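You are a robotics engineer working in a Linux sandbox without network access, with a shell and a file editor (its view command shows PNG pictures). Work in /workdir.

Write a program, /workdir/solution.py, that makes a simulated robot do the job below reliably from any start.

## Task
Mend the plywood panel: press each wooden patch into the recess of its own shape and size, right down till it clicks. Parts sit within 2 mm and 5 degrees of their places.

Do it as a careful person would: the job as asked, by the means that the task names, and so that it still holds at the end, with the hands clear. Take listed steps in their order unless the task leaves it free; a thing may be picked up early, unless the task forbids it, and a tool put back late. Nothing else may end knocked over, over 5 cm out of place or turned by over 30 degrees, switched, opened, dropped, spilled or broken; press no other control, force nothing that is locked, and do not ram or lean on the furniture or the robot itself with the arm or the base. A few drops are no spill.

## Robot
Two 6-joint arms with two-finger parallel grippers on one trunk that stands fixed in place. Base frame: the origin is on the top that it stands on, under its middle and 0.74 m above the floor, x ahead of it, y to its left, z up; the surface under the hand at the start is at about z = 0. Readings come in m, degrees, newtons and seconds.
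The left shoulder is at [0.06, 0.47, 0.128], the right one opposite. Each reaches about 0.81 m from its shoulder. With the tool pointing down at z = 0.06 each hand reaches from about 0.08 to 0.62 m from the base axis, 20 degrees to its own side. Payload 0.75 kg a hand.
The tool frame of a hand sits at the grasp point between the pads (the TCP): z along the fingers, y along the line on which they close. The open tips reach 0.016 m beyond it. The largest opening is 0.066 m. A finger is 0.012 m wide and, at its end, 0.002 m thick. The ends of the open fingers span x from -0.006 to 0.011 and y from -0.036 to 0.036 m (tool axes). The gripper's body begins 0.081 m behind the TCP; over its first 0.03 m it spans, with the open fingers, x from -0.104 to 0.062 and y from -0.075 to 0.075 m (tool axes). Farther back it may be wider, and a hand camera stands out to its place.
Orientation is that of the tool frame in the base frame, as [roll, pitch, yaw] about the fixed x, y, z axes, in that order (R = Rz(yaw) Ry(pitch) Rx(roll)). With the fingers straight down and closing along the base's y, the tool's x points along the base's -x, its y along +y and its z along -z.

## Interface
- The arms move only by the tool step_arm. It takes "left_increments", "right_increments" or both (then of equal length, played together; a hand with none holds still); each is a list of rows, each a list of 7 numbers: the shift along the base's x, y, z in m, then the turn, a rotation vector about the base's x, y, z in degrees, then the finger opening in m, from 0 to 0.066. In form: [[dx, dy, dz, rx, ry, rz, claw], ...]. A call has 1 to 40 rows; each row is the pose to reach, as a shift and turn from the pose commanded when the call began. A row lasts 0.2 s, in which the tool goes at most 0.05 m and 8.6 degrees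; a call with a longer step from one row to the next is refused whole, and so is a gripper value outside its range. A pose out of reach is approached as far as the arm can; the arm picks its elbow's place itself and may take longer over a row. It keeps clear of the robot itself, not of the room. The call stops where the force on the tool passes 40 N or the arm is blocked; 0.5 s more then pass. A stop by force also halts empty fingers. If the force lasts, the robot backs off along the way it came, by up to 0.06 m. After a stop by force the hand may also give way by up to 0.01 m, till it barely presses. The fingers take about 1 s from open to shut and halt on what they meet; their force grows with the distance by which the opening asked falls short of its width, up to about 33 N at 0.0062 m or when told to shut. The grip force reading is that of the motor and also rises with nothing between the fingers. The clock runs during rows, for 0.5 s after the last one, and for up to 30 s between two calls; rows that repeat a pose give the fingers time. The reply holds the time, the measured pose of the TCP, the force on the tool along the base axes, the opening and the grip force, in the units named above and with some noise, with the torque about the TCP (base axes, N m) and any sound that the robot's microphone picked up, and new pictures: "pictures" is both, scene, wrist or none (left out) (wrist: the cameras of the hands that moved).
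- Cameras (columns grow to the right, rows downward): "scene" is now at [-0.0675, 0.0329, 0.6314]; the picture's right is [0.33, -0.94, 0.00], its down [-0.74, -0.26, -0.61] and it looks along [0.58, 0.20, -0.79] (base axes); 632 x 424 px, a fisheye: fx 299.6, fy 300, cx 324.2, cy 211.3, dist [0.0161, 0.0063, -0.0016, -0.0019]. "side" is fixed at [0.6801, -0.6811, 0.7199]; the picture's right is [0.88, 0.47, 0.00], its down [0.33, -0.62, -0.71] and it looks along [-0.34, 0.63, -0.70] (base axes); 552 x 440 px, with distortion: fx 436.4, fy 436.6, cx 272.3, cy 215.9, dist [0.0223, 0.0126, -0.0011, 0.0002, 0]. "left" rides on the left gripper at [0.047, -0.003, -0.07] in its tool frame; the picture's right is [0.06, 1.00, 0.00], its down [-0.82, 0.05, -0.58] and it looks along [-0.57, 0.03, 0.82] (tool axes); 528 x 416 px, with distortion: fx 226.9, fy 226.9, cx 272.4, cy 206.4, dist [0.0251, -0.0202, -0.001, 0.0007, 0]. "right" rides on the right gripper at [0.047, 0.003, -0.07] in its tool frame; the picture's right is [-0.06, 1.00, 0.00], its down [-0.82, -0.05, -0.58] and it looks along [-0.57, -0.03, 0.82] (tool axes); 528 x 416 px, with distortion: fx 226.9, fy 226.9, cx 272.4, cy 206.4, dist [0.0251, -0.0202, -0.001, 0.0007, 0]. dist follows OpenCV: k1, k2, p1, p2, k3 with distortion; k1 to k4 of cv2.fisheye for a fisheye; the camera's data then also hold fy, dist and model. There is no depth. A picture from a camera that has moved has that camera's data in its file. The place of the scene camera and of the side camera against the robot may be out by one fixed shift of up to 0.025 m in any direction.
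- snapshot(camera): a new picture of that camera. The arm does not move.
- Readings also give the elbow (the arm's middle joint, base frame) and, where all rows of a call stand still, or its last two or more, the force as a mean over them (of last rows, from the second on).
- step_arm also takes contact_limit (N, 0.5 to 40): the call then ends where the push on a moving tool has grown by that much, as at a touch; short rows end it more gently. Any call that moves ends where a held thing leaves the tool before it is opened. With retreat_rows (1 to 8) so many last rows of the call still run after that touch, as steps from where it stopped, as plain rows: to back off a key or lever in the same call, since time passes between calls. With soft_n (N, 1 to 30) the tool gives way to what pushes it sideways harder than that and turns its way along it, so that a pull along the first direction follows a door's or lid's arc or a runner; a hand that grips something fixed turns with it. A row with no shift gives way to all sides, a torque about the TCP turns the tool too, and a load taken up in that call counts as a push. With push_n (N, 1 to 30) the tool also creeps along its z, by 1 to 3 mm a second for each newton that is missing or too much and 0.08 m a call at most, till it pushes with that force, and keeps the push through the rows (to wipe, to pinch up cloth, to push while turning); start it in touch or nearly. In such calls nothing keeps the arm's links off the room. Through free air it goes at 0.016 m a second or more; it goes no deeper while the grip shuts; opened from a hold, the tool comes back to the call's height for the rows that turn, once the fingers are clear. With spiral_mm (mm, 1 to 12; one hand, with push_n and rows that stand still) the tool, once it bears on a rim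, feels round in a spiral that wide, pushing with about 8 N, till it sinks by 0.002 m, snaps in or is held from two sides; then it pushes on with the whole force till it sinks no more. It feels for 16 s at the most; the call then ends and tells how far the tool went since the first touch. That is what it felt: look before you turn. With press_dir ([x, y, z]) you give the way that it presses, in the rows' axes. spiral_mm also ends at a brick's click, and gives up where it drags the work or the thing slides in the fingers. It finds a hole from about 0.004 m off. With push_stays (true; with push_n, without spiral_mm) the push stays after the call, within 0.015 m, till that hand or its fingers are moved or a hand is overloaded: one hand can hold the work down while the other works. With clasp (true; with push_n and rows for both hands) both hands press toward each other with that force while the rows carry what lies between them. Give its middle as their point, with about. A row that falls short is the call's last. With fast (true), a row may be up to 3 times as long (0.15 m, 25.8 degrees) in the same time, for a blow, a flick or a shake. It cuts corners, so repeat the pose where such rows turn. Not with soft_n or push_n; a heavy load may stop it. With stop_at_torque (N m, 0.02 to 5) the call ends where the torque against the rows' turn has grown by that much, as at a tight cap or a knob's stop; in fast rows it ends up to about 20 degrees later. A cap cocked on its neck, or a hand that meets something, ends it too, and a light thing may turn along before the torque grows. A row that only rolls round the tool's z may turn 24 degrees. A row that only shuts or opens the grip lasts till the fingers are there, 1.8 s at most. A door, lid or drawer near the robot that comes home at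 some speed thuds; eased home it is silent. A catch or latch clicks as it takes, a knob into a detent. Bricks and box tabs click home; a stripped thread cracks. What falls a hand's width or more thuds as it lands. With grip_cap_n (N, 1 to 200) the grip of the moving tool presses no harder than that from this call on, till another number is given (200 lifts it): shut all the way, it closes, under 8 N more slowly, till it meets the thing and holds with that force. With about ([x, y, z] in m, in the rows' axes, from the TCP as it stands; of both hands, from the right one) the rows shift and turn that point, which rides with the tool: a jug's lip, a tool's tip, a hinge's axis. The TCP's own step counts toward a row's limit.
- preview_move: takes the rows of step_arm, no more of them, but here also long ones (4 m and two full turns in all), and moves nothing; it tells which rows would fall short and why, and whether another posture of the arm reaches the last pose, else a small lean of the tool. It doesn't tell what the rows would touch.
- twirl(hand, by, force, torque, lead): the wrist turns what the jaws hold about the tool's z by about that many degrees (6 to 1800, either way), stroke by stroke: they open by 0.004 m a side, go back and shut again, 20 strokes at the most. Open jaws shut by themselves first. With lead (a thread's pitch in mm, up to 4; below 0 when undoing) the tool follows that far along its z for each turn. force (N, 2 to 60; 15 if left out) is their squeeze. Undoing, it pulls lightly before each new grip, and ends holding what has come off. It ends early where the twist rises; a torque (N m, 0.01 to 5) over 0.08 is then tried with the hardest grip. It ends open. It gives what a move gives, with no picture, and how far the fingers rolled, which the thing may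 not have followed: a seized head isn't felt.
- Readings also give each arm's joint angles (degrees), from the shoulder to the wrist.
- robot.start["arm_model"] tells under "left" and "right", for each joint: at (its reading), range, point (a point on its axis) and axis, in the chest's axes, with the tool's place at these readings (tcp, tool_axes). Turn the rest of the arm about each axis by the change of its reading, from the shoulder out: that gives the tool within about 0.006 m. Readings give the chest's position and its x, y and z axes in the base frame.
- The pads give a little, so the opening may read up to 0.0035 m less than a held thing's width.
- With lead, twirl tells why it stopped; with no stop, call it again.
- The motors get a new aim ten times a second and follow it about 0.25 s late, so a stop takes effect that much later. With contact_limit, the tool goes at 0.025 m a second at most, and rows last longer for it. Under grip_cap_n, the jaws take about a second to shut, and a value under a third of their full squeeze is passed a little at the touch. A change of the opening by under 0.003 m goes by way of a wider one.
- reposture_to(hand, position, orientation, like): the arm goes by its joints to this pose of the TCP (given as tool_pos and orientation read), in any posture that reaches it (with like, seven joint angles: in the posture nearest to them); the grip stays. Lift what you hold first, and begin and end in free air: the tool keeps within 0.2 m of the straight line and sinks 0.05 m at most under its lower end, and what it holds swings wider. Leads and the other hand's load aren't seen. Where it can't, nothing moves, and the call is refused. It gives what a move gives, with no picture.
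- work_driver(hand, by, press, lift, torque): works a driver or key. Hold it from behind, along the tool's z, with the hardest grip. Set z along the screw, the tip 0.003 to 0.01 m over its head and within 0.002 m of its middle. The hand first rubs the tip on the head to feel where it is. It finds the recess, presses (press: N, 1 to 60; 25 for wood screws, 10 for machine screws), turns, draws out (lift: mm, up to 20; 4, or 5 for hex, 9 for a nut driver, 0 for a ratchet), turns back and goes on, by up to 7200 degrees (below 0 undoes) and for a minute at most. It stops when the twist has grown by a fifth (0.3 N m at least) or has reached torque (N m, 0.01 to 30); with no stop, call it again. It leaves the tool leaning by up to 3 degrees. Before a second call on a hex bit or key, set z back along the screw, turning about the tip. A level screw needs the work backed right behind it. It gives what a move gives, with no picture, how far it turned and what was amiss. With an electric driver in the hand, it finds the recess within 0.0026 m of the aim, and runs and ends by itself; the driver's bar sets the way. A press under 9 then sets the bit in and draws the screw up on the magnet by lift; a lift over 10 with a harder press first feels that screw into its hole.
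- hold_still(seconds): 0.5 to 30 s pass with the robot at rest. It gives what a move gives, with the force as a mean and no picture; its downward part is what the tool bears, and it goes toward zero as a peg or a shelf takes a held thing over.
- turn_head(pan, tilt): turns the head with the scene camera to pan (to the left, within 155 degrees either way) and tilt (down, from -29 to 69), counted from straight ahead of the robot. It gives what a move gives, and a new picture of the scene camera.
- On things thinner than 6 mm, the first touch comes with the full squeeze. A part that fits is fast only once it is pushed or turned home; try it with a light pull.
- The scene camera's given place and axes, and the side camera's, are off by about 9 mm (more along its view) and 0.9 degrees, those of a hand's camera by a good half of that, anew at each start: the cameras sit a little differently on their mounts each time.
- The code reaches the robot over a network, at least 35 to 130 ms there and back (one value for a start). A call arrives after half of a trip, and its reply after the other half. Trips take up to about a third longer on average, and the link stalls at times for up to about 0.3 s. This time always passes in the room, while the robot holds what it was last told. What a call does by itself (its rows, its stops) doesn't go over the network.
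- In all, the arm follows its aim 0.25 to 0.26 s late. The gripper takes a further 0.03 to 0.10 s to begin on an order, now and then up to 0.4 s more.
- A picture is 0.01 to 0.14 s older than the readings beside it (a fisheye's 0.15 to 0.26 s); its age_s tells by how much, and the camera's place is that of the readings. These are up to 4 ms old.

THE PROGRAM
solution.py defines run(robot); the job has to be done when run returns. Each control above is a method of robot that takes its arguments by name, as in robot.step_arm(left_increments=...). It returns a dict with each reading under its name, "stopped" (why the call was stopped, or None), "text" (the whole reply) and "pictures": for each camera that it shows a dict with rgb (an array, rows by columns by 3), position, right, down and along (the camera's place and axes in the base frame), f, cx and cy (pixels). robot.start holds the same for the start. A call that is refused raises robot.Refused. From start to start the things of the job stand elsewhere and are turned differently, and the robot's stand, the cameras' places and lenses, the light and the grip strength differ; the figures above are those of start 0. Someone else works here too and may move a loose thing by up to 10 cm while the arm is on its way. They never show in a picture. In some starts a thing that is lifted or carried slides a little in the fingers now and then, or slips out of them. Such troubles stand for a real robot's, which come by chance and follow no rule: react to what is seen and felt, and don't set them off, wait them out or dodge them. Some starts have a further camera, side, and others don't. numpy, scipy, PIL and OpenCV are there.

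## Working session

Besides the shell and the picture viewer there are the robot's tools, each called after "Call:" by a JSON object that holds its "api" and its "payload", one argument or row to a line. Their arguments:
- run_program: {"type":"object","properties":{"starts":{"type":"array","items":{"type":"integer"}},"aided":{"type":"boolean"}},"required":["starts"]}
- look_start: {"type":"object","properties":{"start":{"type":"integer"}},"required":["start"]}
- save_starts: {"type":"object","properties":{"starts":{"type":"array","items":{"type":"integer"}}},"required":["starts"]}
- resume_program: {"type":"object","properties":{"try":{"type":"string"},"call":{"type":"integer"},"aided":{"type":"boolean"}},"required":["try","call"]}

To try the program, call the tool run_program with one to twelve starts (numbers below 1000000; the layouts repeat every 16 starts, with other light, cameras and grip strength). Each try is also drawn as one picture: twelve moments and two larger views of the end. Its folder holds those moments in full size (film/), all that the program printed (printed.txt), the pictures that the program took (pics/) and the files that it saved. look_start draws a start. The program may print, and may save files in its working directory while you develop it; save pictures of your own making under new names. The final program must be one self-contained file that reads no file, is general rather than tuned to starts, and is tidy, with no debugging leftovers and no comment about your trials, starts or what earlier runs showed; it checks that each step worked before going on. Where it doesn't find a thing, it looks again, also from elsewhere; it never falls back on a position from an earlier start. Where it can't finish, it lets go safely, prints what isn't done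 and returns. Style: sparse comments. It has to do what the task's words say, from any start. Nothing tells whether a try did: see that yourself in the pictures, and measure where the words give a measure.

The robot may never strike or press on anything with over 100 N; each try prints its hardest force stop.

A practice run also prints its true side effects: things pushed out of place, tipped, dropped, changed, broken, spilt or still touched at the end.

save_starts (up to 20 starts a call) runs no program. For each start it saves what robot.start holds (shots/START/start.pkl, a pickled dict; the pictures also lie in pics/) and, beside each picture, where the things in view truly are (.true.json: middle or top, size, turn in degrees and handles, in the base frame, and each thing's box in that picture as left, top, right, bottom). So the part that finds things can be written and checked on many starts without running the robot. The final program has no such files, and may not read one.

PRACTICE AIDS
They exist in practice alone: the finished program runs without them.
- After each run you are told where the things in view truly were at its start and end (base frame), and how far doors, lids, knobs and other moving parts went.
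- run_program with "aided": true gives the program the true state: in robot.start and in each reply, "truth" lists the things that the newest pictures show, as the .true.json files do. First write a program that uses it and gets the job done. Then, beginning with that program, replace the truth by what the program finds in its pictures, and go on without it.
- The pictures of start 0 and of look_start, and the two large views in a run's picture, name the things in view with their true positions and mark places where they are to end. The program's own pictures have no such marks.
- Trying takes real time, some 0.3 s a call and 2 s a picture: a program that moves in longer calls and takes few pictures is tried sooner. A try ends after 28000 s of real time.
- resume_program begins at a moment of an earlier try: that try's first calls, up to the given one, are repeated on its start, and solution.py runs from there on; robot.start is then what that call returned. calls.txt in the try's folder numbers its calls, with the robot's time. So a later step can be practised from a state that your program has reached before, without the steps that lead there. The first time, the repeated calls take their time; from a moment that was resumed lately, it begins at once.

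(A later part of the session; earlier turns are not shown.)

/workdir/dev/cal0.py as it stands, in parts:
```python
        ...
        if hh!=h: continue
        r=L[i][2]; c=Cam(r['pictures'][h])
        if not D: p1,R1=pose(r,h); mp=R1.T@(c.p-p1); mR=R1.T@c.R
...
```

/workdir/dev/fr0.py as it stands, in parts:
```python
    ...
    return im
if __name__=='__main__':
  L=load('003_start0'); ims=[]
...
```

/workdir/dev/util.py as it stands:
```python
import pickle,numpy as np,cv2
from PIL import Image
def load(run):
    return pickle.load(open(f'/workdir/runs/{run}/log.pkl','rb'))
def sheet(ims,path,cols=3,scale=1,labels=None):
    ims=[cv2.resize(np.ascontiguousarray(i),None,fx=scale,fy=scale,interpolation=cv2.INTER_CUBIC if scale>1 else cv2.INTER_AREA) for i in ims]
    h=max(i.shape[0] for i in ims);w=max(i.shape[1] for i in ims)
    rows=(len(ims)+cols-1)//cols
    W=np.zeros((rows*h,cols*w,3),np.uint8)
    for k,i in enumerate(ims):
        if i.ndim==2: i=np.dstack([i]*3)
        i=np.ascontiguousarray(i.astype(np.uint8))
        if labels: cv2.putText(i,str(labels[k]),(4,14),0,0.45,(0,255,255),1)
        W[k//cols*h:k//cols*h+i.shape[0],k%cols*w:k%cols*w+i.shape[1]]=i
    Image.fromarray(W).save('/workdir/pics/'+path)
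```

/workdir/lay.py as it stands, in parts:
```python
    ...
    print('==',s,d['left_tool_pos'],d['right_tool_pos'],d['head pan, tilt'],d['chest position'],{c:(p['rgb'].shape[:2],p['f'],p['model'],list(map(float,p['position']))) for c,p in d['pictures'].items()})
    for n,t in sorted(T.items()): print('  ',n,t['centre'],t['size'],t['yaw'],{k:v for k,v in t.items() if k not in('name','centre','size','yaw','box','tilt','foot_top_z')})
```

View /workdir/pics/a.png

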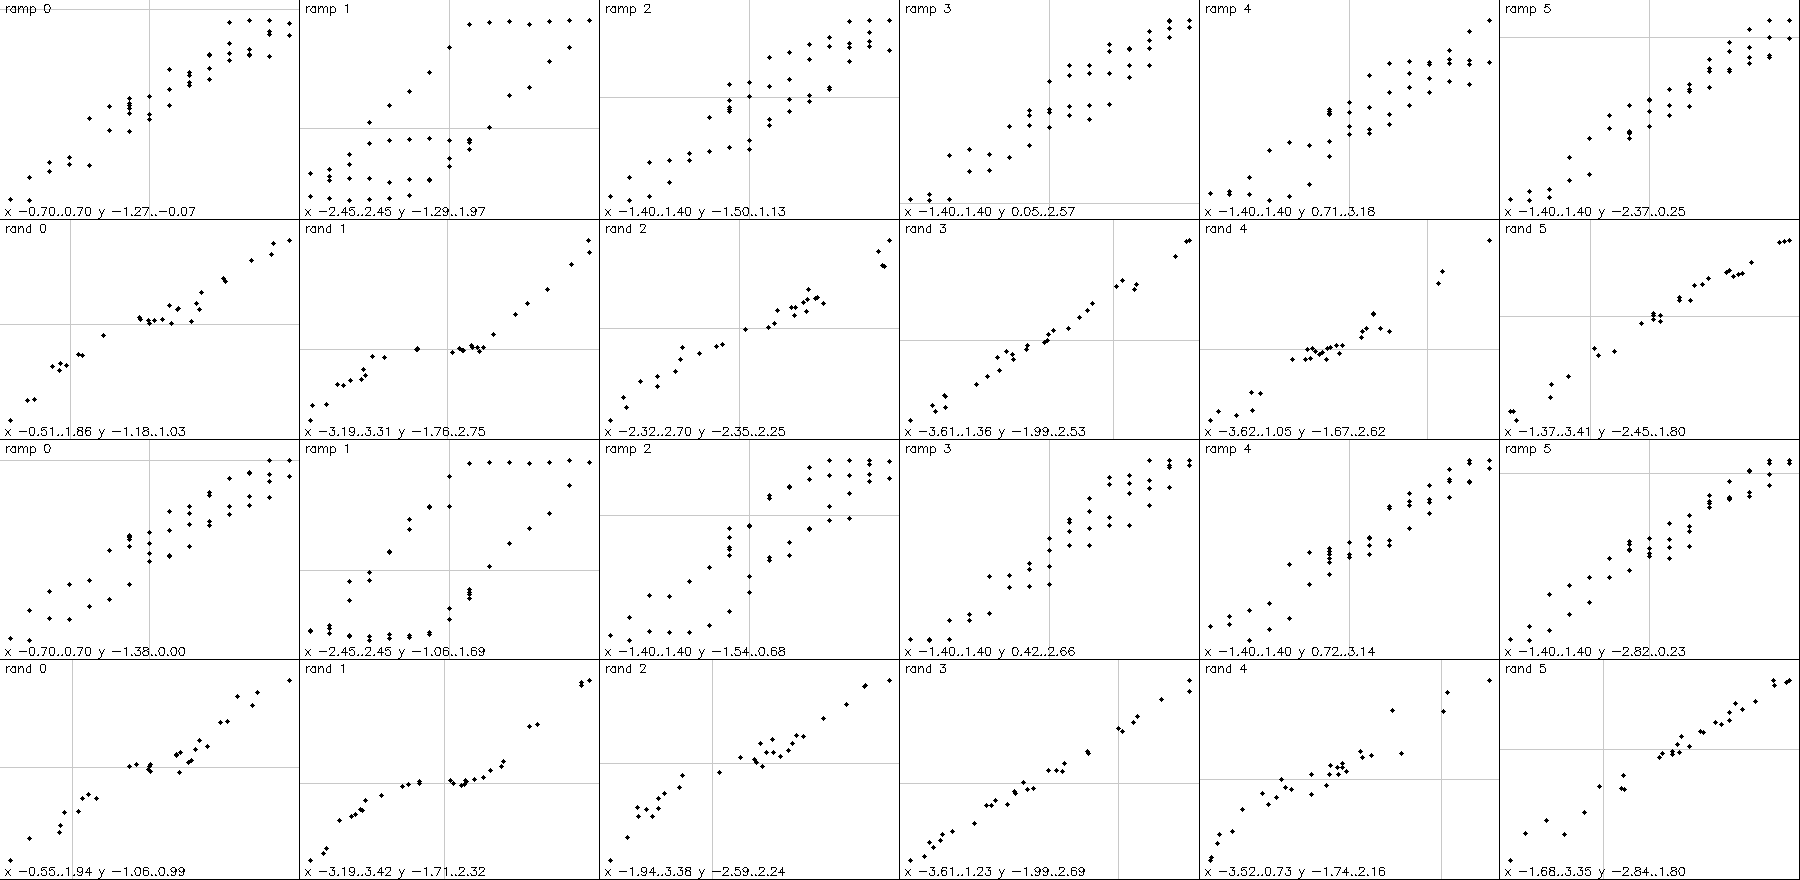

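```bash
cd /workdir/dev; mkdir -p src; cat > src/a_base.py <<'E'
"""Mend the plywood panel: press every patch into its own recess till it clicks.

The panel is the measuring standard: its edges and recesses place the head camera and
calibrate both arms. Places are in metres, with the table top at z = 0.
"""
from dataclasses import dataclass
from itertools import product

import cv2
import numpy as np
from scipy.optimize import linear_sum_assignment
from scipy.spatial.transform import Rotation

PANEL_SIZE = (0.46, 0.24)
PANEL_TOP = 0.018
THICKNESS = 0.015
RIM_GAP = 0.0011
TIP_REACH = 0.016
WIDE_OPEN = 0.066
UP = np.array([0.0, 0.0, 1.0])
DEG = np.pi / 180


# ---------------------------------------------------------------- geometry

def turn(vector):
    return cv2.Rodrigues(np.array(vector, float))[0]


def turn_vector(matrix):
    return Rotation.from_matrix(matrix[:3, :3]).as_rotvec()


def frame(position=(0, 0, 0), vector=(0, 0, 0)):
    pose = np.eye(4)
    pose[:3, :3], pose[:3, 3] = turn(vector), position
    return pose


def flat(x, y, z, yaw=0.0):
    return frame((x, y, z), (0, 0, yaw))


def raised(pose, height):
    return frame(UP * height) @ pose


def nudged(pose, change):
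    """The pose shifted by change[:3] and turned about its own origin by change[3:6]."""
    moved = pose.copy()
    moved[:3, :3] = turn(change[3:6]) @ pose[:3, :3]
    moved[:3, 3] += change[:3]
    return moved


def difference(goal, pose):
    return np.r_[goal[:3, 3] - pose[:3, 3], turn_vector(goal[:3, :3] @ pose[:3, :3].T)]


def carry(pose, points):
    return points @ pose[:3, :3].T + pose[:3, 3]


def local(pose, points):
    return (points - pose[:3, 3]) @ pose[:3, :3]


def yaw_of(pose):
    return np.arctan2(pose[1, 0], pose[0, 0])


def bearing(vector):
    return np.arctan2(vector[1], vector[0])


def heading(angle):
    return np.array([np.cos(angle), np.sin(angle)])


def wrapped(angle, period=2 * np.pi):
    return (angle + period / 2) % period - period / 2


def unit(vectors):
    return vectors / (np.linalg.norm(vectors, axis=-1, keepdims=True) + 1e-12)


def at_height(points, z):
    return np.concatenate([points, np.full(points.shape[:-1] + (1,), z)], -1)


def robust_fit(errors, start, spread, scale, rounds=3):
    """Gauss-Newton with Cauchy weights and a zero-mean prior; gives values and information."""
    values, spread = np.array(start, float), np.array(spread, float)
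    for _ in range(rounds):
        now = errors(values)
        slope = np.array([errors(values + step) - now for step in np.diag(spread * 1e-3)]).T * 1e3
        weight = 1 / (scale ** 2 + now ** 2)
        information = slope.T @ (slope * weight[:, None])
        pull = slope.T @ (weight * now) + values / spread
        values = values - spread * np.linalg.solve(information + np.eye(len(values)), pull)
    return values, information / np.outer(spread, spread)


@dataclass(frozen=True)
class Shape:
    name: str
    kind: str
    length: float
    width: float

    def corners(self):
        """The outline, counter-clockwise, with the long axis along x."""
        a, b = self.length / 2, self.width / 2
        if self.kind == "round":
            half = a * heading(np.arange(16) * np.pi / 16).T
        elif self.kind == "boat":
            radius = (a * a + b * b) / (2 * b)
            arc = np.arcsin(a / radius) * np.linspace(1, -1, 7)[:-1]
            half = np.c_[radius * np.sin(arc), radius * np.cos(arc) - radius + b]
        elif self.kind == "butterfly":
            half = np.array([[a, -b], [a, b], [0, b / 2]])
        else:
            half = np.array([[a, -b], [a, b]])
        return np.r_[half, -half]

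    def rim(self, count):
        """About so many points along the outline, with their outward normals."""
        corners = self.corners()
        sides = np.roll(corners, -1, 0) - corners
        lengths = np.linalg.norm(sides, axis=1)
        shares = np.maximum(1, np.round(count * lengths / lengths.sum())).astype(int)
        along = np.concatenate([(np.arange(n) + 1) / (n + 1) for n in shares])
        sides = np.repeat(sides, shares, 0)
        points = np.repeat(corners, shares, 0) + sides * along[:, None]
        return at_height(points, 0.0), at_height(unit(sides[:, ::-1] * [1, -1]), 0.0)

    def moments(self):
        return blob_moments(self.corners())[2]


BOARD = Shape("panel", "rectangle", *PANEL_SIZE)
SHAPES = (
    Shape("large boat", "boat", 0.096, 0.038),
    Shape("medium boat", "boat", 0.079, 0.032),
    Shape("small boat", "boat", 0.063, 0.026),
    Shape("tiny boat", "boat", 0.048, 0.021),
    Shape("large butterfly", "butterfly", 0.074, 0.040),
    Shape("small butterfly", "butterfly", 0.054, 0.030),
    Shape("large round", "round", 0.040, 0.040),
    Shape("medium round", "round", 0.030, 0.030),
    Shape("small round", "round", 0.020, 0.020),
)


def blob_moments(polygon):
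    """Centre, direction of the long axis, and the spreads along and across it."""
    m = cv2.moments(np.float32(polygon * 1000))
    spreads, axes = np.linalg.eigh(np.array([[m["mu20"], m["mu11"]], [m["mu11"], m["mu02"]]]))
    centre = np.array([m["m10"], m["m01"]]) / m["m00"]
    return centre / 1000, bearing(axes[:, 1]), np.sqrt(abs(spreads[::-1]) / m["m00"]) / 1000


E
cat > src/b_view.py <<'E'
# ---------------------------------------------------------------- pictures

def disc(radius):
    return cv2.getStructuringElement(cv2.MORPH_ELLIPSE, (2 * radius + 1, 2 * radius + 1))


def sample(image, pixels, method=cv2.INTER_LINEAR):
    pixels = np.float32(np.clip(pixels, -1e4, 1e4))
    return cv2.remap(image, pixels[..., 0], pixels[..., 1], method, borderMode=cv2.BORDER_REPLICATE)


class View:
    """One picture, its lens and the best known pose of its camera."""

    def __init__(self, picture):
        self.rgb = cv2.GaussianBlur(np.float32(picture["rgb"]), (0, 0), 0.7)
        axes = np.array([picture["right"], picture["down"], picture["along"]], float).T
        self.pose = frame(picture["position"], turn_vector(axes))
        self.focal = np.array([picture["f"], picture.get("fy", picture["f"])], float)
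        self.centre = np.array([picture["cx"], picture["cy"]], float)
        self.dist = np.r_[picture.get("dist", ()), np.zeros(5)][:5]
        self.fisheye = picture.get("model") == "fisheye"
        self.robot = self.robot_mask()
        self.hidden = cv2.dilate(self.robot, disc(4))
        self.hidden[:3] = self.hidden[-3:] = self.hidden[:, :3] = self.hidden[:, -3:] = 1

    def robot_mask(self):
        red, green, blue = cv2.split(cv2.GaussianBlur(self.rgb, (0, 0), 1.2))
        grey = (green < 1.04 * red + 1) & (red - blue < 0.3 * red + 4)
        dark = green < 0.45 * np.percentile(green, 98)
        return cv2.morphologyEx(np.uint8(grey & dark), cv2.MORPH_OPEN, disc(2))

    def project(self, points, pose=None):
        seen = local(self.pose if pose is None else pose, points)
        depth = np.maximum(seen[..., 2], 1e-3)
        x, y = seen[..., 0] / depth, seen[..., 1] / depth
        square, k = x * x + y * y + 1e-12, self.dist
        if self.fisheye:
            angle = np.arctan(np.sqrt(square))
            gain = angle * np.polyval([k[3], k[2], k[1], k[0], 1], angle ** 2) / np.sqrt(square)
            u, v = x * gain, y * gain
        else:
            capped = np.minimum(square, 2.6)
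            gain = 1 + capped * (k[0] + capped * (k[1] + capped * k[4]))
            u = x * gain + 2 * k[2] * x * y + k[3] * (square + 2 * x * x)
            v = y * gain + 2 * k[3] * x * y + k[2] * (square + 2 * y * y)
        return np.stack([u, v], -1) * self.focal + self.centre

    def cast(self, pixels, z):
        """Where the rays through these pixels meet the level plane at height z."""
        pixels = np.array(pixels, float).reshape(-1, 1, 2)
        lens = np.r_[np.c_[np.diag(self.focal), self.centre], [[0, 0, 1]]]
        if self.fisheye:
            rays = cv2.fisheye.undistortPoints(pixels, lens, self.dist[:4])
        else:
            rays = cv2.undistortPoints(pixels, lens, self.dist)
        rays = at_height(rays.reshape(-1, 2), 1.0) @ self.pose[:3, :3].T
        return self.pose[:3, 3] + rays * (z - self.pose[2, 3]) / np.minimum(rays[:, 2:], -0.02)

    def shows(self, points):
        return sample(self.hidden, self.project(points)[None], cv2.INTER_NEAREST)[0] == 0

    def crossings(self, points, normals, axis=UP):
        """The pixels of outline points and the outline's outward direction at each."""
        pixels = self.project(points)
        along = unit(self.project(points + 1e-4 * np.cross(axis, normals)) - pixels)
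        across = along[:, ::-1] * [1, -1]
        outward = self.project(points + 1e-4 * normals) - pixels
        return pixels, across * np.sign(np.sum(across * outward, 1, keepdims=True))


def peaks(steps, strength, allowed):
    """Sub-pixel place and height of the highest allowed local maximum in each row."""
    before, middle, after = strength[:, :-2], strength[:, 1:-1], strength[:, 2:]
    score = middle * allowed[:, 1:-1] * (middle >= before) * (middle >= after)
    best = np.arange(len(score)), score.argmax(1)
    bend = np.minimum(before[best] - 2 * middle[best] + after[best], -1e-6)
    shift = np.clip((before[best] - after[best]) / bend / 2, -1, 1)
    return steps[1:-1][best[1]] + shift * (steps[1] - steps[0]), score[best]


def misfit(view, points, edges, pose=None):
    """Pixel distances of model points from the edges found for them."""
    found, pixels, across = edges
    return np.sum((view.project(points[found], pose) - pixels[found]) * across[found], 1)


E
cat > src/c_panel.py <<'E'
# ---------------------------------------------------------------- the panel

class Panel:
    """The panel's place, its recesses, and camera poses measured against them."""

    GLARE = 0.4  # pixels by which a bright face spreads over its dark border

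    def __init__(self, pose):
        self.pose = pose
        self.recesses = {}
        self.filled = set()

    @classmethod
    def find(cls, view):
        """Map the panel from a picture that shows all of it; None if that fails."""
        cell = 0.002
        grid = np.stack(np.meshgrid(np.arange(0, 0.85, cell), np.arange(-0.65, 0.65, cell)), -1)

        def from_above():
            return sample(view.rgb, view.project(at_height(grid, PANEL_TOP)))

        def outlines(mask):
            mask = cv2.morphologyEx(np.uint8(mask), cv2.MORPH_OPEN, disc(2))
            found = cv2.findContours(mask, cv2.RETR_EXTERNAL, cv2.CHAIN_APPROX_NONE)[0]
            return [line[:, 0] * cell + grid[0, 0] for line in found if cv2.contourArea(line) > 20]

        light = from_above() @ [0.7, 0.6, -0.3]
        boxes = []
        for level in np.linspace(np.median(light), np.percentile(light, 96), 7)[2:-1]:
            for line in outlines(light > level):
                centre, sides, angle = cv2.minAreaRect(np.float32(line))
                yaw = angle * DEG + (np.pi / 2 if sides[0] < sides[1] else 0)
                boxes.append((abs(np.sort(sides)[::-1] - PANEL_SIZE).max(), centre, yaw))
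        if not boxes or min(boxes)[0] > 0.05:
            return None
        _, centre, yaw = min(boxes)
        panel = cls(flat(*centre, PANEL_TOP, yaw))
        panel.align(view, (8, 5, 3, 2), 0.015, 0.4 * DEG)

        green = from_above()[..., 1]
        on_board = local(panel.pose, at_height(grid, 0.0))[..., :2]
        inside = (abs(on_board) < np.array(PANEL_SIZE) / 2 - 0.007).all(-1)
        face = cv2.morphologyEx(cv2.medianBlur(green, 5), cv2.MORPH_CLOSE, disc(16))
        shade = green / (face + 1)
        level = 0.45 * np.percentile(shade[inside], 4) + 0.55 * np.median(shade[inside])
        blobs = [blob_moments(line) for line in outlines(inside & (shade < level))]
        if len(blobs) < len(SHAPES):
            return None
        cost = np.array([[np.sum(np.log(blob[2] / shape.moments()) ** 2) for blob in blobs]
                         for shape in SHAPES])
        for row, column in zip(*linear_sum_assignment(cost)):
            if cost[row, column] > 0.1:
                return None
            centre, yaw, _ = blobs[column]
            panel.recesses[SHAPES[row]] = flat(*centre, PANEL_TOP, yaw)
        panel.refine([view], 0.1 * DEG)
        return panel

    def model(self, changes=None):
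        """Points on the borders of the bright face, with normals that point off it."""
        points, normals = BOARD.rim(240)
        parts = [(carry(self.pose, points), normals @ self.pose[:3, :3].T)]
        for index, (shape, pose) in enumerate(self.recesses.items()):
            if shape not in self.filled:
                pose = pose if changes is None else pose @ changes[index]
                points, normals = shape.rim(48)
                parts.append((carry(pose, points + RIM_GAP * normals), -normals @ pose[:3, :3].T))
        return [np.vstack(column) for column in zip(*parts)]

    @staticmethod
    def edges(view, points, normals, span):
        pixels, across = view.crossings(points, normals)
        steps = np.arange(-span - 3.5, span + 3.6, 0.5)
        lines = pixels[:, None] + across[:, None] * steps[:, None]
        red, green, blue = cv2.split(sample(view.rgb, lines, cv2.INTER_CUBIC))
        wood = (red > green) & (green > blue) & (green > 0.4 * np.percentile(green, 95))
        allowed = wood[:, :-12] & (green[:, 12:] < 0.88 * green[:, :-12])
        allowed &= sample(view.hidden, lines, cv2.INTER_NEAREST)[:, 6:-6] == 0
        place, height = peaks(steps[6:-6], green[:, 5:-7] - green[:, 7:-5], allowed)
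        return height > 4, pixels + across * place[:, None], across

    def align(self, view, spans, shift, twist, start=(0, 0, 0)):
        """Correct the view's pose; gives the points that agree, their share, the information."""
        points, normals = self.model()
        guess, change = view.pose, np.r_[0, 0, 0, start, 0]
        for span in spans:
            view.pose = nudged(guess, change)
            edges = self.edges(view, points, normals, span)

            def errors(values):
                return misfit(view, points, edges, nudged(guess, values)) + self.GLARE + values[6]

            change, information = robust_fit(errors, change, [shift] * 3 + [twist] * 3 + [0.1], span / 5)
        view.pose = nudged(guess, change)
        agreeing = int(np.sum(abs(errors(change)) < 0.8))
        return agreeing, agreeing / max(view.shows(points).sum(), 1), information[:6, :6]

    def locate(self, view):
        """Like align, for a camera whose pose is only roughly known."""
        guess, tries = view.pose, []
        for lean in sorted(product((0, -4, 4, -8, 8), repeat=2), key=np.linalg.norm):
            view.pose = guess
            result = self.align(view, (24, 18, 12, 6, 3, 2), 0.02, 4 * DEG, np.r_[lean, 0] * DEG)
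            tries.append((result, view.pose))
            if result[0] > 150 and result[1] > 0.75:
                break
        result, view.pose = max(tries, key=lambda entry: entry[0][0] * entry[0][1])
        return result

    def refine(self, views, twist=DEG):
        """Adjust the recesses and the poses of these views to one another."""
        count = 3 * len(self.recesses)
        spread = [0.002, 0.002, 2 * DEG] * len(self.recesses)
        spread += ([0.004] * 3 + [twist] * 3 + [0.1]) * len(views)

        def split(values):
            changes = [flat(x, y, 0, yaw) for x, y, yaw in values[:count].reshape(-1, 3)]
            return changes, values[count:].reshape(-1, 7)

        for span in (3, 2):
            found = [self.edges(view, *self.model(), span) for view in views]

            def errors(values):
                changes, moves = split(values)
                points = self.model(changes)[0]
                return np.concatenate([
                    misfit(view, points, edges, nudged(view.pose, move)) + self.GLARE + move[6]
                    for view, edges, move in zip(views, found, moves)])

            changes, moves = split(robust_fit(errors, np.zeros(len(spread)), spread, span / 6)[0])
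            for shape, change in zip(self.recesses, changes):
                self.recesses[shape] = self.recesses[shape] @ change
            for view, move in zip(views, moves):
                view.pose = nudged(view.pose, move)

    def distance(self, point):
        """How far a point lies outside the panel's outline; negative inside."""
        excess = abs(local(self.pose, np.r_[point[:2], 0])[:2]) - np.array(PANEL_SIZE) / 2
        return np.linalg.norm(np.maximum(excess, 0)) + min(excess.max(), 0)


E
sed -i 's/^    def rim(self, count):/    @lru_cache(maxsize=None)\n    def rim(self, count):/; s/^from itertools import product/from functools import lru_cache\nfrom itertools import product/' src/a_base.py
cat > t_panel.py <<'E'
import sys,glob,json,time
from util import *
for f in sorted(glob.glob('src/[a-c]_*.py')): exec(open(f).read())
np.set_printoptions(suppress=True,linewidth=170,precision=2)
TRUE={'large butterfly':(-52,-152),'medium boat':(-70,-25),'small boat':(-36,88),'medium round':(-66,186),'large round':(42,-188),'tiny boat':(82,-110),'small butterfly':(40,-28),'small round':(78,58),'large boat':(52,162)}
def maperr(P):
    F=flat(*P.pose[:3,3],wrapped(yaw_of(P.pose)-np.pi/2,np.pi))
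    E=np.array([np.r_[local(F,p[:3,3])[:2]*1e3-TRUE[s.name],0 if s.kind=='round' else wrapped(yaw_of(p)-yaw_of(P.pose),np.pi)/DEG] for s,p in P.recesses.items()])
    return abs(E).max(0)
if __name__=='__main__':
  for s in map(int,sys.argv[1:]):
    d=pickle.load(open(f'../shots/{s}/start.pkl','rb')); v=View(d['pictures']['scene']); t=time.time(); g=v.pose
    P=Panel.find(v)
    if P is None: print(s,'none'); continue
    o=f'{s} {P.pose[:2,3]*1e3} {difference(v.pose,g)*([1e3]*3+[57.3]*3)} {maperr(P)}'; V=[]
    for h in('left','right'):
        w=View(d['pictures'][h]); g=w.pose; r=P.locate(w); o+=f' | {r[0]} {r[1]:.2f} {difference(w.pose,g)[3:]/DEG}'; V.append(w)
    P.refine(V); print(o,maperr(P),round(time.time()-t,1))
E
python3 t_panel.py $(seq 0 15)
```

```text
0 [340. -92.] [-8.27 -7.15 -2.55  0.48 -0.57  0.09] [0.41 0.44 0.57] | 193 0.96 [ 1.76 -2.36 -1.16] | 474 0.93 [-0.72 -4.1   0.26] [0.25 0.32 0.62] 0.4
1 [314. -24.] [ 12.87   1.28 -16.18  -0.13   0.28  -0.14] [0.5  0.59 0.32] | 413 1.00 [ 1.62 -1.84  1.67] | 322 0.98 [-0.24 -2.22 -0.38] [0.37 0.46 0.51] 0.4
2 [355.84 -18.72] [ -1.4    4.93 -10.35  -0.32  -0.47  -0.19] [0.43 0.56 0.82] | 241 0.98 [0.4  1.99 0.15] | 460 0.97 [ 2.8  -0.23 -0.71] [0.3  0.33 0.34] 0.4
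3 [ 342.15 -120.9 ] [ 4.3  11.28 -1.89 -0.71  0.23 -0.47] [0.53 0.36 0.81] | 307 0.93 [ 2.35 -0.63 -3.72] | 481 0.98 [ 1.46 -0.03  0.68] [0.23 0.54 0.36] 0.4
4 [313. -77.] [ 15.64   9.16 -12.93  -0.63   0.65  -0.57] [0.38 0.44 0.88] | 384 0.95 [-3.41  4.26  0.57] | 366 0.98 [ 0.7  -1.64  3.01] [0.42 0.5  0.32] 0.4
5 [ 334.31 -142.28] [-3.76 11.42  2.59 -0.72 -0.11 -0.31] [0.58 0.41 0.85] | 416 0.99 [-3.64 -0.74 -3.75] | 404 0.95 [-0.28 -1.28 -2.59] [0.27 0.28 0.22] 0.4
6 [ 344. -122.] [ -2.08  -1.46 -13.53   0.05  -0.57   0.05] [0.37 0.33 0.5 ] | 348 0.97 [-2.8   0.88 -1.71] | 472 0.96 [-1.97 -1.35  2.91] [0.38 0.39 0.25] 0.4
7 [ 337. -129.] [ -2.41  -2.15 -19.32  -0.47  -0.35   0.79] [0.33 0.35 1.33] | 191 0.97 [0.77 0.28 1.68] | 502 0.98 [-2.34 -3.95 -3.06] [0.25 0.77 0.44] 0.4
8 [334.47  -3.58] [ 20.07   5.47 -14.1   -0.36   0.86  -0.32] [0.43 0.7  0.38] | 168 0.95 [ 1.83 -1.7  -2.45] | 364 0.98 [-0.77  0.87 -1.96] [0.42 0.64 0.74] 0.7
9 [ 301.9  -120.29] [  3.63  -6.44 -13.77   0.26  -0.22   0.09] [0.31 0.6  0.29] | 251 0.99 [ 4.32 -2.25 -2.51] | 337 0.99 [1.89 0.73 2.11] [0.57 1.11 0.37] 0.5
10 [310.05 -77.01] [  6.67  -0.59 -12.09  -0.02  -0.03   0.03] [0.57 0.53 0.62] | 344 0.99 [-2.57 -3.12  4.4 ] | 369 0.96 [1.78 2.19 1.  ] [0.28 0.74 0.26] 0.5
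11 [307.8 -15. ] [ 10.84   0.59 -16.18  -0.03   0.12   0.06] [0.23 0.54 0.63] | 443 0.99 [-1.5  -4.79  2.39] | 354 0.99 [-0.4  -0.99  3.3 ] [0.68 0.49 0.22] 0.4
12 [353.96 -16.64] [  7.68   5.45 -20.01  -0.47  -0.36  -0.16] [0.35 0.5  0.47] | 245 0.94 [ 0.06 -0.1   2.95] | 455 0.98 [ 2.43  2.93 -0.88] [0.17 0.32 0.25] 0.4
13 [ 373. -137.] [ 19.05  -3.33 -15.88   0.04   0.55   0.11] [0.44 0.37 0.72] | 271 0.95 [ 3.29 -0.17  2.18] | 597 1.00 [-0.55 -1.29 -2.37] [0.33 0.2  0.78] 0.4
14 [321.07  19.99] [12.03  8.61 -9.14 -0.6   0.43 -0.23] [0.45 0.32 0.58] | 268 1.00 [-0.39  1.72  0.83] | 495 0.99 [2.31 1.94 1.97] [0.36 0.24 0.14] 0.4
15 [374.86 -80.42] [10.15 -7.29 -8.5   0.37  0.21  0.3 ] [0.57 0.57 1.15] | 388 0.98 [-0.24  2.21  1.77] | 490 0.99 [-0.29 -2.15  0.35] [0.29 0.45 0.29] 0.4
```

```bash
cd /workdir/dev; cat > src/e_arm.py <<'E'
# ---------------------------------------------------------------- the arms

def hand_pose(position, yaw, lean=0.0):
    """Fingertip pose whose camera looks toward yaw; the tips lean that way by lean."""
    return flat(*position, yaw) @ frame(vector=(0, np.pi - lean, 0))


class Arm:
    """One arm. Poses are those of the middle of its fingertips, in the panel's world."""

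    JOINTS = [0, 1, 3, 4, 5, 6]
    PLAY = np.array([0.15, 1.15, 0.4, 0.18, 0.25, 0.2]) * DEG
    # Calibration: joint zeros, then shift and turn of the camera's mount and of the arm's foot.
    SPREAD = np.r_[[3 * DEG] * 6, [0.006] * 3, [0.6 * DEG] * 3,
                   0.03, 0.03, 0.001, 0.2 * DEG, 0.2 * DEG, DEG]

    def __init__(self, robot, side):
        self.robot, self.side, start = robot, side, robot.start
        model = start["arm_model"][side]
        chest = frame(start["chest position"], turn_vector(np.array(start["chest axes"]).T))
        self.zero = np.radians(model["at"])[self.JOINTS]
        self.limits = np.radians(model["range"])[self.JOINTS]
        self.axes = unit(np.array(model["axis"])[self.JOINTS]) @ chest[:3, :3].T
        self.pivots = carry(chest, np.array(model["point"])[self.JOINTS])
        self.tool = chest @ frame(model["tcp"], turn_vector(np.array(model["tool_axes"]).T))
        self.calibration = np.zeros(len(self.SPREAD))
        self.sightings = []
        self.lag = np.zeros(6)
        self.claw = WIDE_OPEN
        self.read(start)
        picture = start["pictures"].get(side) or robot.snapshot(camera=side)["pictures"][side]
        self.given_mount = np.linalg.inv(self.tip()) @ View(picture).pose

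    def chain(self, angles):
        """The uncalibrated tool pose at these joint angles, and its Jacobian."""
        pose, axes, pivots = np.eye(4), [], []
        for axis, pivot, angle in zip(self.axes, self.pivots, angles - self.zero):
            axes.append(pose[:3, :3] @ axis)
            pivots.append(carry(pose, pivot))
            link = frame(vector=axis * angle)
            link[:3, 3] = pivot - link[:3, :3] @ pivot
            pose = pose @ link
        pose = pose @ self.tool
        return pose, np.c_[np.cross(axes, pose[:3, 3] - pivots), axes].T

    def invert(self, pose, angles):
        for _ in range(20):
            reached, jacobian = self.chain(angles)
            miss = difference(pose, reached)
            if abs(miss).max() < 1e-5:
                return angles
            step = np.linalg.solve(jacobian.T @ jacobian + 1e-7 * np.eye(6), jacobian.T @ miss)
            angles = angles + step / max(1, abs(step).max() / 0.5)
        return None

    def foot(self, calibration=None):
        calibration = self.calibration if calibration is None else calibration
        return nudged(frame(self.pivots[0]), calibration[12:]) @ frame(-self.pivots[0])

    def mount(self, calibration=None):
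        calibration = self.calibration if calibration is None else calibration
        return nudged(self.given_mount, calibration[6:12])

    def tip(self, angles=None, calibration=None):
        calibration = self.calibration if calibration is None else calibration
        tool = self.chain((self.angles if angles is None else angles) + calibration[:6])[0]
        return self.foot(calibration) @ tool @ frame(UP * TIP_REACH)

    @property
    def shoulder(self):
        return carry(self.foot(), self.pivots[1])[:2]

    def solve(self, tip, seed=None):
        """Joint readings that put the fingertips at this pose; None if there are none."""
        pose = np.linalg.inv(self.foot()) @ tip @ frame(-UP * TIP_REACH)
        if seed is None:
            wrist = carry(pose, local(self.tool, self.pivots[4]))
            swing = wrapped(bearing(wrist - self.pivots[0]) - bearing(self.pivots[4] - self.pivots[0]))
            seed = np.r_[self.zero[0] + swing * self.axes[0, 2], np.radians([20, 80, 0, 80, 0])]
            seed[5] = yaw_of(np.linalg.inv(self.chain(seed)[0]) @ pose) * (self.axes[5] @ self.tool[:3, 2])
        angles = self.invert(pose, seed)
        return None if angles is None else angles - self.calibration[:6]

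    def posture(self, tip):
        """Like solve, but only where every joint keeps room to spare."""
        angles = self.solve(tip)
        if angles is None or angles[2] < 32 * DEG or angles[4] < 12 * DEG:
            return None
        room = np.minimum(angles - self.limits[:, 0], self.limits[:, 1] - angles)
        return angles if (room > np.radians([5, 3, 5, 5, 5, 10])).all() else None

    def learn(self, angles, camera, information):
        """Add a measured camera pose and fit the calibration anew."""
        scatter = 4 * np.linalg.inv(information + 100 * np.eye(6))
        scatter += np.diag([0.0003] * 3 + [0.07 * DEG] * 3) ** 2
        self.sightings.append((angles, camera, np.linalg.cholesky(np.linalg.inv(scatter)).T))

        def errors(values):
            mount = self.mount(values)
            return np.concatenate([weight @ difference(self.tip(joints, values) @ mount, seen)
                                   for joints, seen, weight in self.sightings])

        for scale in (30, 1.5):
            self.calibration = robust_fit(errors, self.calibration, self.SPREAD * scale / 1.5, scale, 2)[0]

    def read(self, reply):
        self.reply = reply
        angles = np.radians(reply[self.side + "_joint angles"])[self.JOINTS]
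        attitude = Rotation.from_euler("xyz", reply[self.side + "_orientation"], degrees=True)
        finer = self.invert(frame(reply[self.side + "_tool_pos"], attitude.as_rotvec()), angles)
        self.angles = angles if finer is None else (angles + finer) / 2
        self.opening = reply[self.side + "_opening"]

    def look(self):
        view = View(self.robot.snapshot(camera=self.side)["pictures"][self.side])
        view.pose = self.tip() @ self.mount()
        return view

    def step(self, rows, **options):
        self.read(self.robot.step_arm(**{self.side + "_increments": np.array(rows).tolist()}, **options))

    def follow(self, path, **options):
        """Run through joint angles, aiming ahead of each joint by its friction play."""
        for first in range(0, len(path), 36):
            before, aim = self.angles, self.angles + self.lag
            origin, rows, lag, last = self.chain(aim)[0], [], self.lag, before
            for angles in path[first:first + 36]:
                lag = np.where(abs(angles - last) > 0.04 * DEG, np.sign(angles - last) * self.PLAY, lag)
                rows.append(np.r_[difference(self.chain(angles + lag)[0], origin), self.claw])
                rows[-1][3:6] /= DEG
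                last = angles
            self.step(rows + rows[-1:], **options)
            self.lag = np.clip(last + lag - self.angles, -self.PLAY, self.PLAY)
            if self.reply["stopped"]:
                self.lag[:] = 0
                return

    def route(self, start, goal, pace):
        """Joint angles row by row from start to goal, with the tips' height changing evenly."""
        low, high = self.tip(start)[2, 3], self.tip(goal)[2, 3]
        shares, points, poses = np.linspace(0, 1, 2 + int(abs(goal - start).max() / 0.1)), [], []
        for share in shares:
            angles = start + share * (goal - start)
            pose = self.tip(angles)
            pose[2, 3] = low + share * (high - low)
            level = self.solve(pose, angles)
            points.append(angles if level is None else level)
            poses.append(self.tip(points[-1]))
        steps = np.array([difference(b, a) for a, b in zip(poses, poses[1:])]).reshape(-1, 2, 3)
        rows = np.r_[0, np.cumsum((np.linalg.norm(steps, axis=2) / [pace, 7 * DEG]).max(1) + 1e-9)]
        times = np.linspace(0, rows[-1], int(rows[-1]) + 2)[1:]
        return list(np.array([np.interp(times, rows, joint) for joint in np.transpose(points)]).T)

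    def go(self, *tips, pace=0.025, **options):
        path = [self.angles]
        for tip in tips:
            path += self.route(path[-1], self.solve(tip), pace)
        self.follow(path[1:], **options)

    def settle(self, tip, across=0.0005, height=0.001, tries=8):
        """Work the tips onto a nearby pose, using the wrist for the last millimetres."""
        for _ in range(tries):
            now = self.tip()
            miss = difference(tip, now)
            sideways = np.linalg.norm(miss[:2])
            if sideways < across and abs(miss[2]) < height and (abs(miss[3:]) < np.radians([1.5, 1.5, 0.5])).all():
                return True
            if sideways > 0.003 or abs(miss[2]) > 0.005 or abs(miss[3:5]).max() > 1.5 * DEG:
                joints, goals = list(range(6)), list(range(6))
            elif abs(miss[2]) > 0.8 * height:
                joints, goals = [1, 3, 4, 5], [0, 1, 2, 5]
            else:
                joints, goals = [3, 4, 5], [0, 1, 5]
            slope = np.array([difference(self.tip(self.angles + 1e-4 * one), now) for one in np.eye(6)]).T * 1e4
            change = np.zeros(6)
            change[joints] = np.linalg.solve(slope[np.ix_(goals, joints)], miss[goals])
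            self.follow(self.route(self.angles, self.angles + change, 0.01))
        return False

    def grip(self, opening):
        self.claw = opening
        self.step([[0] * 6 + [opening]])


E
cat > wrap.py <<'E'


import pickle as _pk, time as _time, traceback as _tb
np.set_printoptions(suppress=True, linewidth=200, precision=2)
_LOG = []
def note(*a):
    _LOG.append(('note', a, {}))
class _Rec:
    def __init__(s, r):
        s._r = r; s.start = r.start; s.Refused = r.Refused; s.n = 0; _LOG.append(('start', {}, dict(r.start)))
    def __getattr__(s, name):
        def f(**k):
            r = getattr(s._r, name)(**k); s.n += 1; d = dict(r); d['n'] = s.n; _LOG.append((name, k, d)); return r
        return f
_run = run
def run(robot):
    t = _time.time()
    try:
        _run(_Rec(robot))
    finally:
        print('real', round(_time.time() - t), 'cpu', round(_time.process_time()))
        _pk.dump(_LOG, open('log.pkl', 'wb'))
E
cat > x1.py <<'E'
def park(arm):
    arm.go(hand_pose([*(arm.shoulder+[0.24,0]),0.22],0))
def calibrate(arm,panel):
    c=panel.pose[:2,3]; toward=bearing(c-arm.shoulder); out=-np.sign(toward); views=[]
    for r,az,z,yaw,lean in [(.3,0,.16,0,0),(.5,35,.12,0,0),(.52,10,.07,-90,0),(.5,0,.1,None,15),(.45,-20,.07,-10,0),(.5,0,.12,90,-10),(.2,0,.15,0,10)]:
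        p=arm.shoulder+r*heading(toward+out*az*DEG)
        y=bearing(c-p) if yaw==0 else toward+out*(yaw or 0)*DEG*(-1 if yaw==-10 else 1)
        arm.go(hand_pose([*p,z],y,lean*DEG)); v=arm.look(); g=v.pose; n,share,info=panel.locate(v)
        print(arm.side,n,round(share,2),difference(v.pose,g)*SC, 'reach',difference(arm.tip(),hand_pose([*p,z],y,lean*DEG))*SC)
        if n>80 and share>.6: arm.learn(arm.angles,v.pose,info); views.append(v)
    print(arm.calibration*np.r_[[57.3]*6,SC,SC])
    return views
SC=np.array([1e3]*3+[57.3]*3)
def run(robot):
    arms={h:Arm(robot,h) for h in('left','right')}
    for a in arms.values(): park(a)
    r=robot.turn_head(pan=0,tilt=55); panel=Panel.find(View(r['pictures']['scene']))
    T={t['name']:t for t in r['truth']}
    views=[]
    for a in arms.values(): views+=calibrate(a,panel); park(a)
    panel.refine(views)
    W=panel.pose@np.linalg.inv(flat(*T['plywood panel']['centre'][:2],PANEL_TOP,np.pi/2*np.sign(yaw_of(panel.pose))))
    note('cal',{h:(a.calibration,a.sightings,a.mount()) for h,a in arms.items()},panel.pose,{s.name:p for s,p in panel.recesses.items()},W)
    S={s.name:s for s in SHAPES}
    def show(a,tag,goal=None):
        r=a.reply; print('  ',tag,robot.n,r['time_s'],'z',round(a.tip()[2,3]*1e3,1),'' if goal is None else difference(a.tip(),goal)*SC,r[a.side+'_force'],a.opening,r[a.side+'_grasp_force'],r['stopped'],{k:v for k,v in r.items() if not k.startswith(('left','right','chest','head')) and k not in('stopped','text','time_s','truth','pictures')})
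    def look(a,name,tag):
        v=a.look(); note('view',tag,name,a.side,v.pose,a.tip(),a.opening)
        print('     ',[(t['centre'],t['yaw'],t['tilt'],t['foot_top_z']) for t in _LOG[-2][2]['truth'] if t['name']==name+' patch'])
    for name,h,mode in [('small boat','right',0),('small round','right',1),('small butterfly','left',2),('large round','left',2)]:
        a=arms[h]; t=T[name+' patch']; s=S[name]; P=W@flat(*t['centre'][:2],0.007,t['yaw']*DEG); print(name)
        def best(p,yaw):
            if s.kind=='round': yaw=bearing(p[:2]-a.shoulder)
            return min((hand_pose(p,yaw+k) for k in(0,np.pi)),key=lambda g:abs(a.solve(g)[5]))
        g=best(P[:3,3],yaw_of(P)); a.claw=WIDE_OPEN
        a.go(raised(g,.08)); show(a,'hover',raised(g,.08)); look(a,name,'hover')
        a.claw=min(s.width+.02,WIDE_OPEN); a.go(raised(g,.02)); show(a,'low',raised(g,.02)); look(a,name,'low')
        a.go(g,pace=.01); show(a,'down',g); a.settle(g,.001); show(a,'settled',g); look(a,name,'down')
        a.grip(0); show(a,'grip',g); look(a,name,'grip')
        a.go(raised(g,.05)); show(a,'up',raised(g,.05)); look(a,name,'held')
        R=panel.recesses[s]
        if mode==2:
            for sh in ('large boat','medium round'):
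                G=best(panel.recesses[S[sh]][:3,3]+UP*.04,yaw_of(R)); a.go(G); look(a,name,'held')
            a.go(raised(g,.05)); a.go(raised(g,.002),pace=.01); a.grip(s.width+.015); look(a,name,'down'); a.go(raised(g,.08)); continue
        G=best(R[:3,3]+UP*.007,yaw_of(R))
        a.go(raised(G,.03)); show(a,'over',raised(G,.03)); look(a,name,'held')
        a.go(raised(G,.003),pace=.01); show(a,'near',raised(G,.003)); a.settle(raised(G,.003)); show(a,'settled',raised(G,.003)); look(a,name,'held')
        for d in (0.002,.005):
            a.go(raised(G,-d),pace=.003); show(a,'in',raised(G,-d)); look(a,name,'in')
        if mode==0:
            for k in range(6):
                a.step([[0,0,-.004,0,0,0,0]]*2); show(a,'press',G)
            look(a,name,'in'); a.step([[0,0,.018,0,0,0,0]]*2); show(a,'ease',G)
        a.grip(s.width+.012); look(a,name,'in'); a.go(raised(G,.03)); show(a,'up',G); look(a,name,'seated'); a.grip(0)
        a.go(raised(G,.008)); a.settle(raised(G,.008),.002,.002); show(a,'top',G); look(a,name,'closed')
        for n in (3,8,15,25):
            a.step([[0,0,0,0,0,0,0]]*8,push_n=n); show(a,f'push {n}',G)
        print(a.reply['text'])
        a.step([[0,0,0,0,0,0,0]]*2); show(a,'rest',G)
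        a.go(raised(G,.05)); show(a,'up',raised(G,.05)); a.grip(WIDE_OPEN); look(a,name,'seated')
        if mode==1: park(a)
    name='medium boat'; t=T[name+' patch']; a=arms['left']; P=W@flat(*t['centre'][:2],THICKNESS); y=bearing(P[:2,3]-a.shoulder)
    for lean in range(0,60,3):
        g=hand_pose(P[:3,3],y,lean*DEG)
        if a.posture(raised(g,.03)) is not None and a.posture(g) is not None: break
    print('lean',lean,np.degrees(a.solve(g))); a.claw=.012
    a.go(hand_pose(P[:3,3]+np.r_[-.06*heading(y),.06],y,lean*DEG)); look(a,name,'hover'); a.go(raised(g,.03)); a.go(raised(g,.01)); a.settle(raised(g,.01),.002,.002); show(a,'above',g); look(a,name,'low')
    a.step([[0,0,0,0,0,0,a.claw]]*8,push_n=3); show(a,'touch',g); look(a,name,'low')
    d=np.array([-.03,.05,0])
    for k in range(2):
        a.step([[*(d*(i+1)/10),0,0,0,a.claw] for i in range(10)],push_n=3); show(a,'drag',g); look(a,name,'low')
    a.go(raised(a.tip(),.05)); look(a,name,'hover')
E
cat src/[a-e]_*.py x1.py wrap.py > ../solution.py; python3 -c "
import pickle
exec(open('../solution.py').read())
class R: start=pickle.load(open('../shots/0/start.pkl','rb'))
for h in('left','right'):
  a=Arm(R,h)
  for y in (0,90,-90,170): print(np.degrees(a.solve(hand_pose([.3,0,.03],y*DEG,.2))))
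  print(hand_pose([0,0,0],0,.2),np.degrees(a.route(a.angles,a.solve(hand_pose([*(a.shoulder+[0.24,0]),0.22],0)),.03))[[0,-1]])
"
```

```text
[ 67.22  36.07  72.18 -11.38  67.68  71.15]
[ 64.89  49.94  46.58  -4.82  93.83 154.99]
[ 60.67  32.21  79.01   6.49  58.95 -32.22]
[  59.4    46.47   53.12    8.65   87.92 -131.5 ]
[[-0.98  0.    0.2   0.  ]
 [ 0.    1.    0.    0.  ]
 [-0.2   0.   -0.98  0.  ]
 [ 0.    0.    0.    1.  ]] [[ 37.73   7.81  82.58   0.02  90.34  37.63]
 [ -0.01 -22.49 111.01   0.    91.52  -0.03]]
[ 67.23  36.1   72.13 -11.37  67.69  71.12]
[ 60.67  32.28  78.9    6.5   59.   -32.27]
[ 64.92  50.02  46.42  -4.82  93.9  154.97]
[  58.63   43.28   59.07   10.73   82.   -113.34]
[[-0.98  0.    0.2   0.  ]
 [ 0.    1.    0.    0.  ]
 [-0.2   0.   -0.98  0.  ]
 [ 0.    0.    0.    1.  ]] [[ 57.24  17.12  61.47   0.07 102.23  57.16]
 [  0.01 -22.49 111.01   0.    91.52  -0.06]]
```

Call:
{"api": "run_program", "payload": {
  "starts": [0],
  "aided": true
}}

```text
start 0: the program crashed; ended at 61 s after 33 calls; force stops 0; side effects: none; picture: runs/005_start0/film.png
truly, at the start (base frame, m): large boat patch middle [0.564, -0.307, 0.008], turned -31.0 degrees; small round patch middle [0.23, -0.389, 0.008], turned -51.0 degrees; small butterfly patch middle [0.275, 0.369, 0.008], turned 8.0 degrees; tiny boat patch middle [0.28, 0.276, 0.008], turned -122.0 degrees; large round patch middle [0.351, 0.288, 0.008], turned -70.0 degrees; medium round patch middle [0.574, -0.389, 0.008], turned 75.0 degrees; small boat patch middle [0.473, -0.365, 0.008], turned -111.0 degrees; medium boat patch middle [0.641, 0.06, 0.008], turned -147.0 degrees; large butterfly patch middle [0.462, 0.292, 0.008], turned 68.0 degrees; plywood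 panel middle [0.35, -0.08, 0.009], turned -90.0 degrees
truly, at the end (base frame, m): large boat patch middle [0.564, -0.307, 0.008], turned -31.0 degrees; small round patch middle [0.23, -0.389, 0.008], turned -51.0 degrees; small butterfly patch middle [0.275, 0.369, 0.008], turned 8.0 degrees; tiny boat patch middle [0.28, 0.276, 0.008], turned -122.0 degrees; large round patch middle [0.351, 0.288, 0.008], turned -70.0 degrees; medium round patch middle [0.574, -0.389, 0.008], turned 75.0 degrees; small boat patch middle [0.473, -0.365, 0.008], turned -111.0 degrees; medium boat patch middle [0.641, 0.06, 0.008], turned -147.0 degrees; large butterfly patch middle [0.462, 0.292, 0.008], turned 68.0 degrees; plywood panel middle [0.35, -0.08, 0.009], turned -90.0 degrees
left 594 0.99 [-11.91  -8.43   0.91   0.76  -2.62  -1.79] reach [-0.41  5.64 -4.21  1.55  0.88  0.19]
left 598 0.93 [ 1.6  -3.5  -2.48  0.27 -0.36  0.06] reach [-3.32 -4.44 -8.63 -0.31  2.38 -0.26]
left 277 0.8 [ 3.42 -3.89 -0.22  0.15  0.18 -0.21] reach [ -0.08   4.35 -13.05   1.63   1.55  -0.15]
left 414 0.97 [1.39 1.31 0.96 0.06 0.15 0.05] reach [ -1.22  -2.38 -12.18   2.04  -0.55  -0.31]
left 389 0.96 [-0.62 -0.81 -0.29 -0.   -0.05  0.12] reach [ 0.85  0.86  2.21  0.31 -0.57  0.06]
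left 295 0.92 [ 1.22 -0.19  1.16 -0.    0.14 -0.02] reach [-3.75  1.92 -5.63  1.85 -0.3   0.4 ]
left 596 0.92 [ 0.41  0.38  0.65 -0.04  0.02 -0.05] reach [ 0.75  1.29 10.89 -0.12  0.76  0.06]
[  0.84   0.14   0.14  -2.8   -1.01  -0.31   1.94   4.57  -1.74   0.02   0.16  -0.03 -18.29 -11.67  -0.04   0.04  -0.02  -0.09]
right 485 0.89 [-5.38 -2.73 -8.86 -0.71 -3.76  1.63] reach [-3.12 -2.62 -3.16 -1.3   0.81 -0.1 ]
right 595 0.93 [-12.3   11.11   1.39  -0.02   0.28   0.2 ] reach [ -0.65   1.7  -10.     0.24   2.65   0.07]
right 310 0.78 [ 1.93  1.7  -2.27 -0.06  0.22  0.01] reach [ -0.67  -2.16 -13.82  -1.18   1.52   0.  ]
right 208 0.73 [ 0.81  0.51 -0.1   0.08  0.1  -0.08] reach [  0.86  -1.18 -17.19  -1.35   0.72   0.25]
right 259 0.87 [-1.3   0.6  -0.75 -0.34 -0.14 -0.15] reach [-0.72 -2.23  1.41 -0.5  -1.    0.18]
right 295 0.74 [ 0.53 -0.82  0.68  0.17  0.1  -0.  ] reach [-2.78 -1.25 -5.9  -1.55 -0.08 -0.17]
right 522 0.95 [-0.71  0.27 -0.06 -0.01 -0.12 -0.02] reach [ 2.24 -0.29 10.56  0.38  0.91 -0.33]
[  0.86   0.28  -0.19  -3.2   -1.34  -0.03  -9.05  -7.8    7.27   0.07  -0.33   0.06 -21.88  -7.56  -0.12  -0.19  -0.2    0.1 ]
real 93 cpu 6
Traceback (most recent call last):
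  File "solution.py", line 669, in run
    _run(_Rec(robot))
    ~~~~^^^^^^^^^^^^^
  File "solution.py", line 599, in run
    W=panel.pose@np.linalg.inv(flat(*T['plywood panel']['centre'][:2],PANEL_TOP,np.pi/2*np.sign(yaw_of(panel.pose))))
                                     ~^^^^^^^^^^^^^^^^^
KeyError: 'plywood panel'
```

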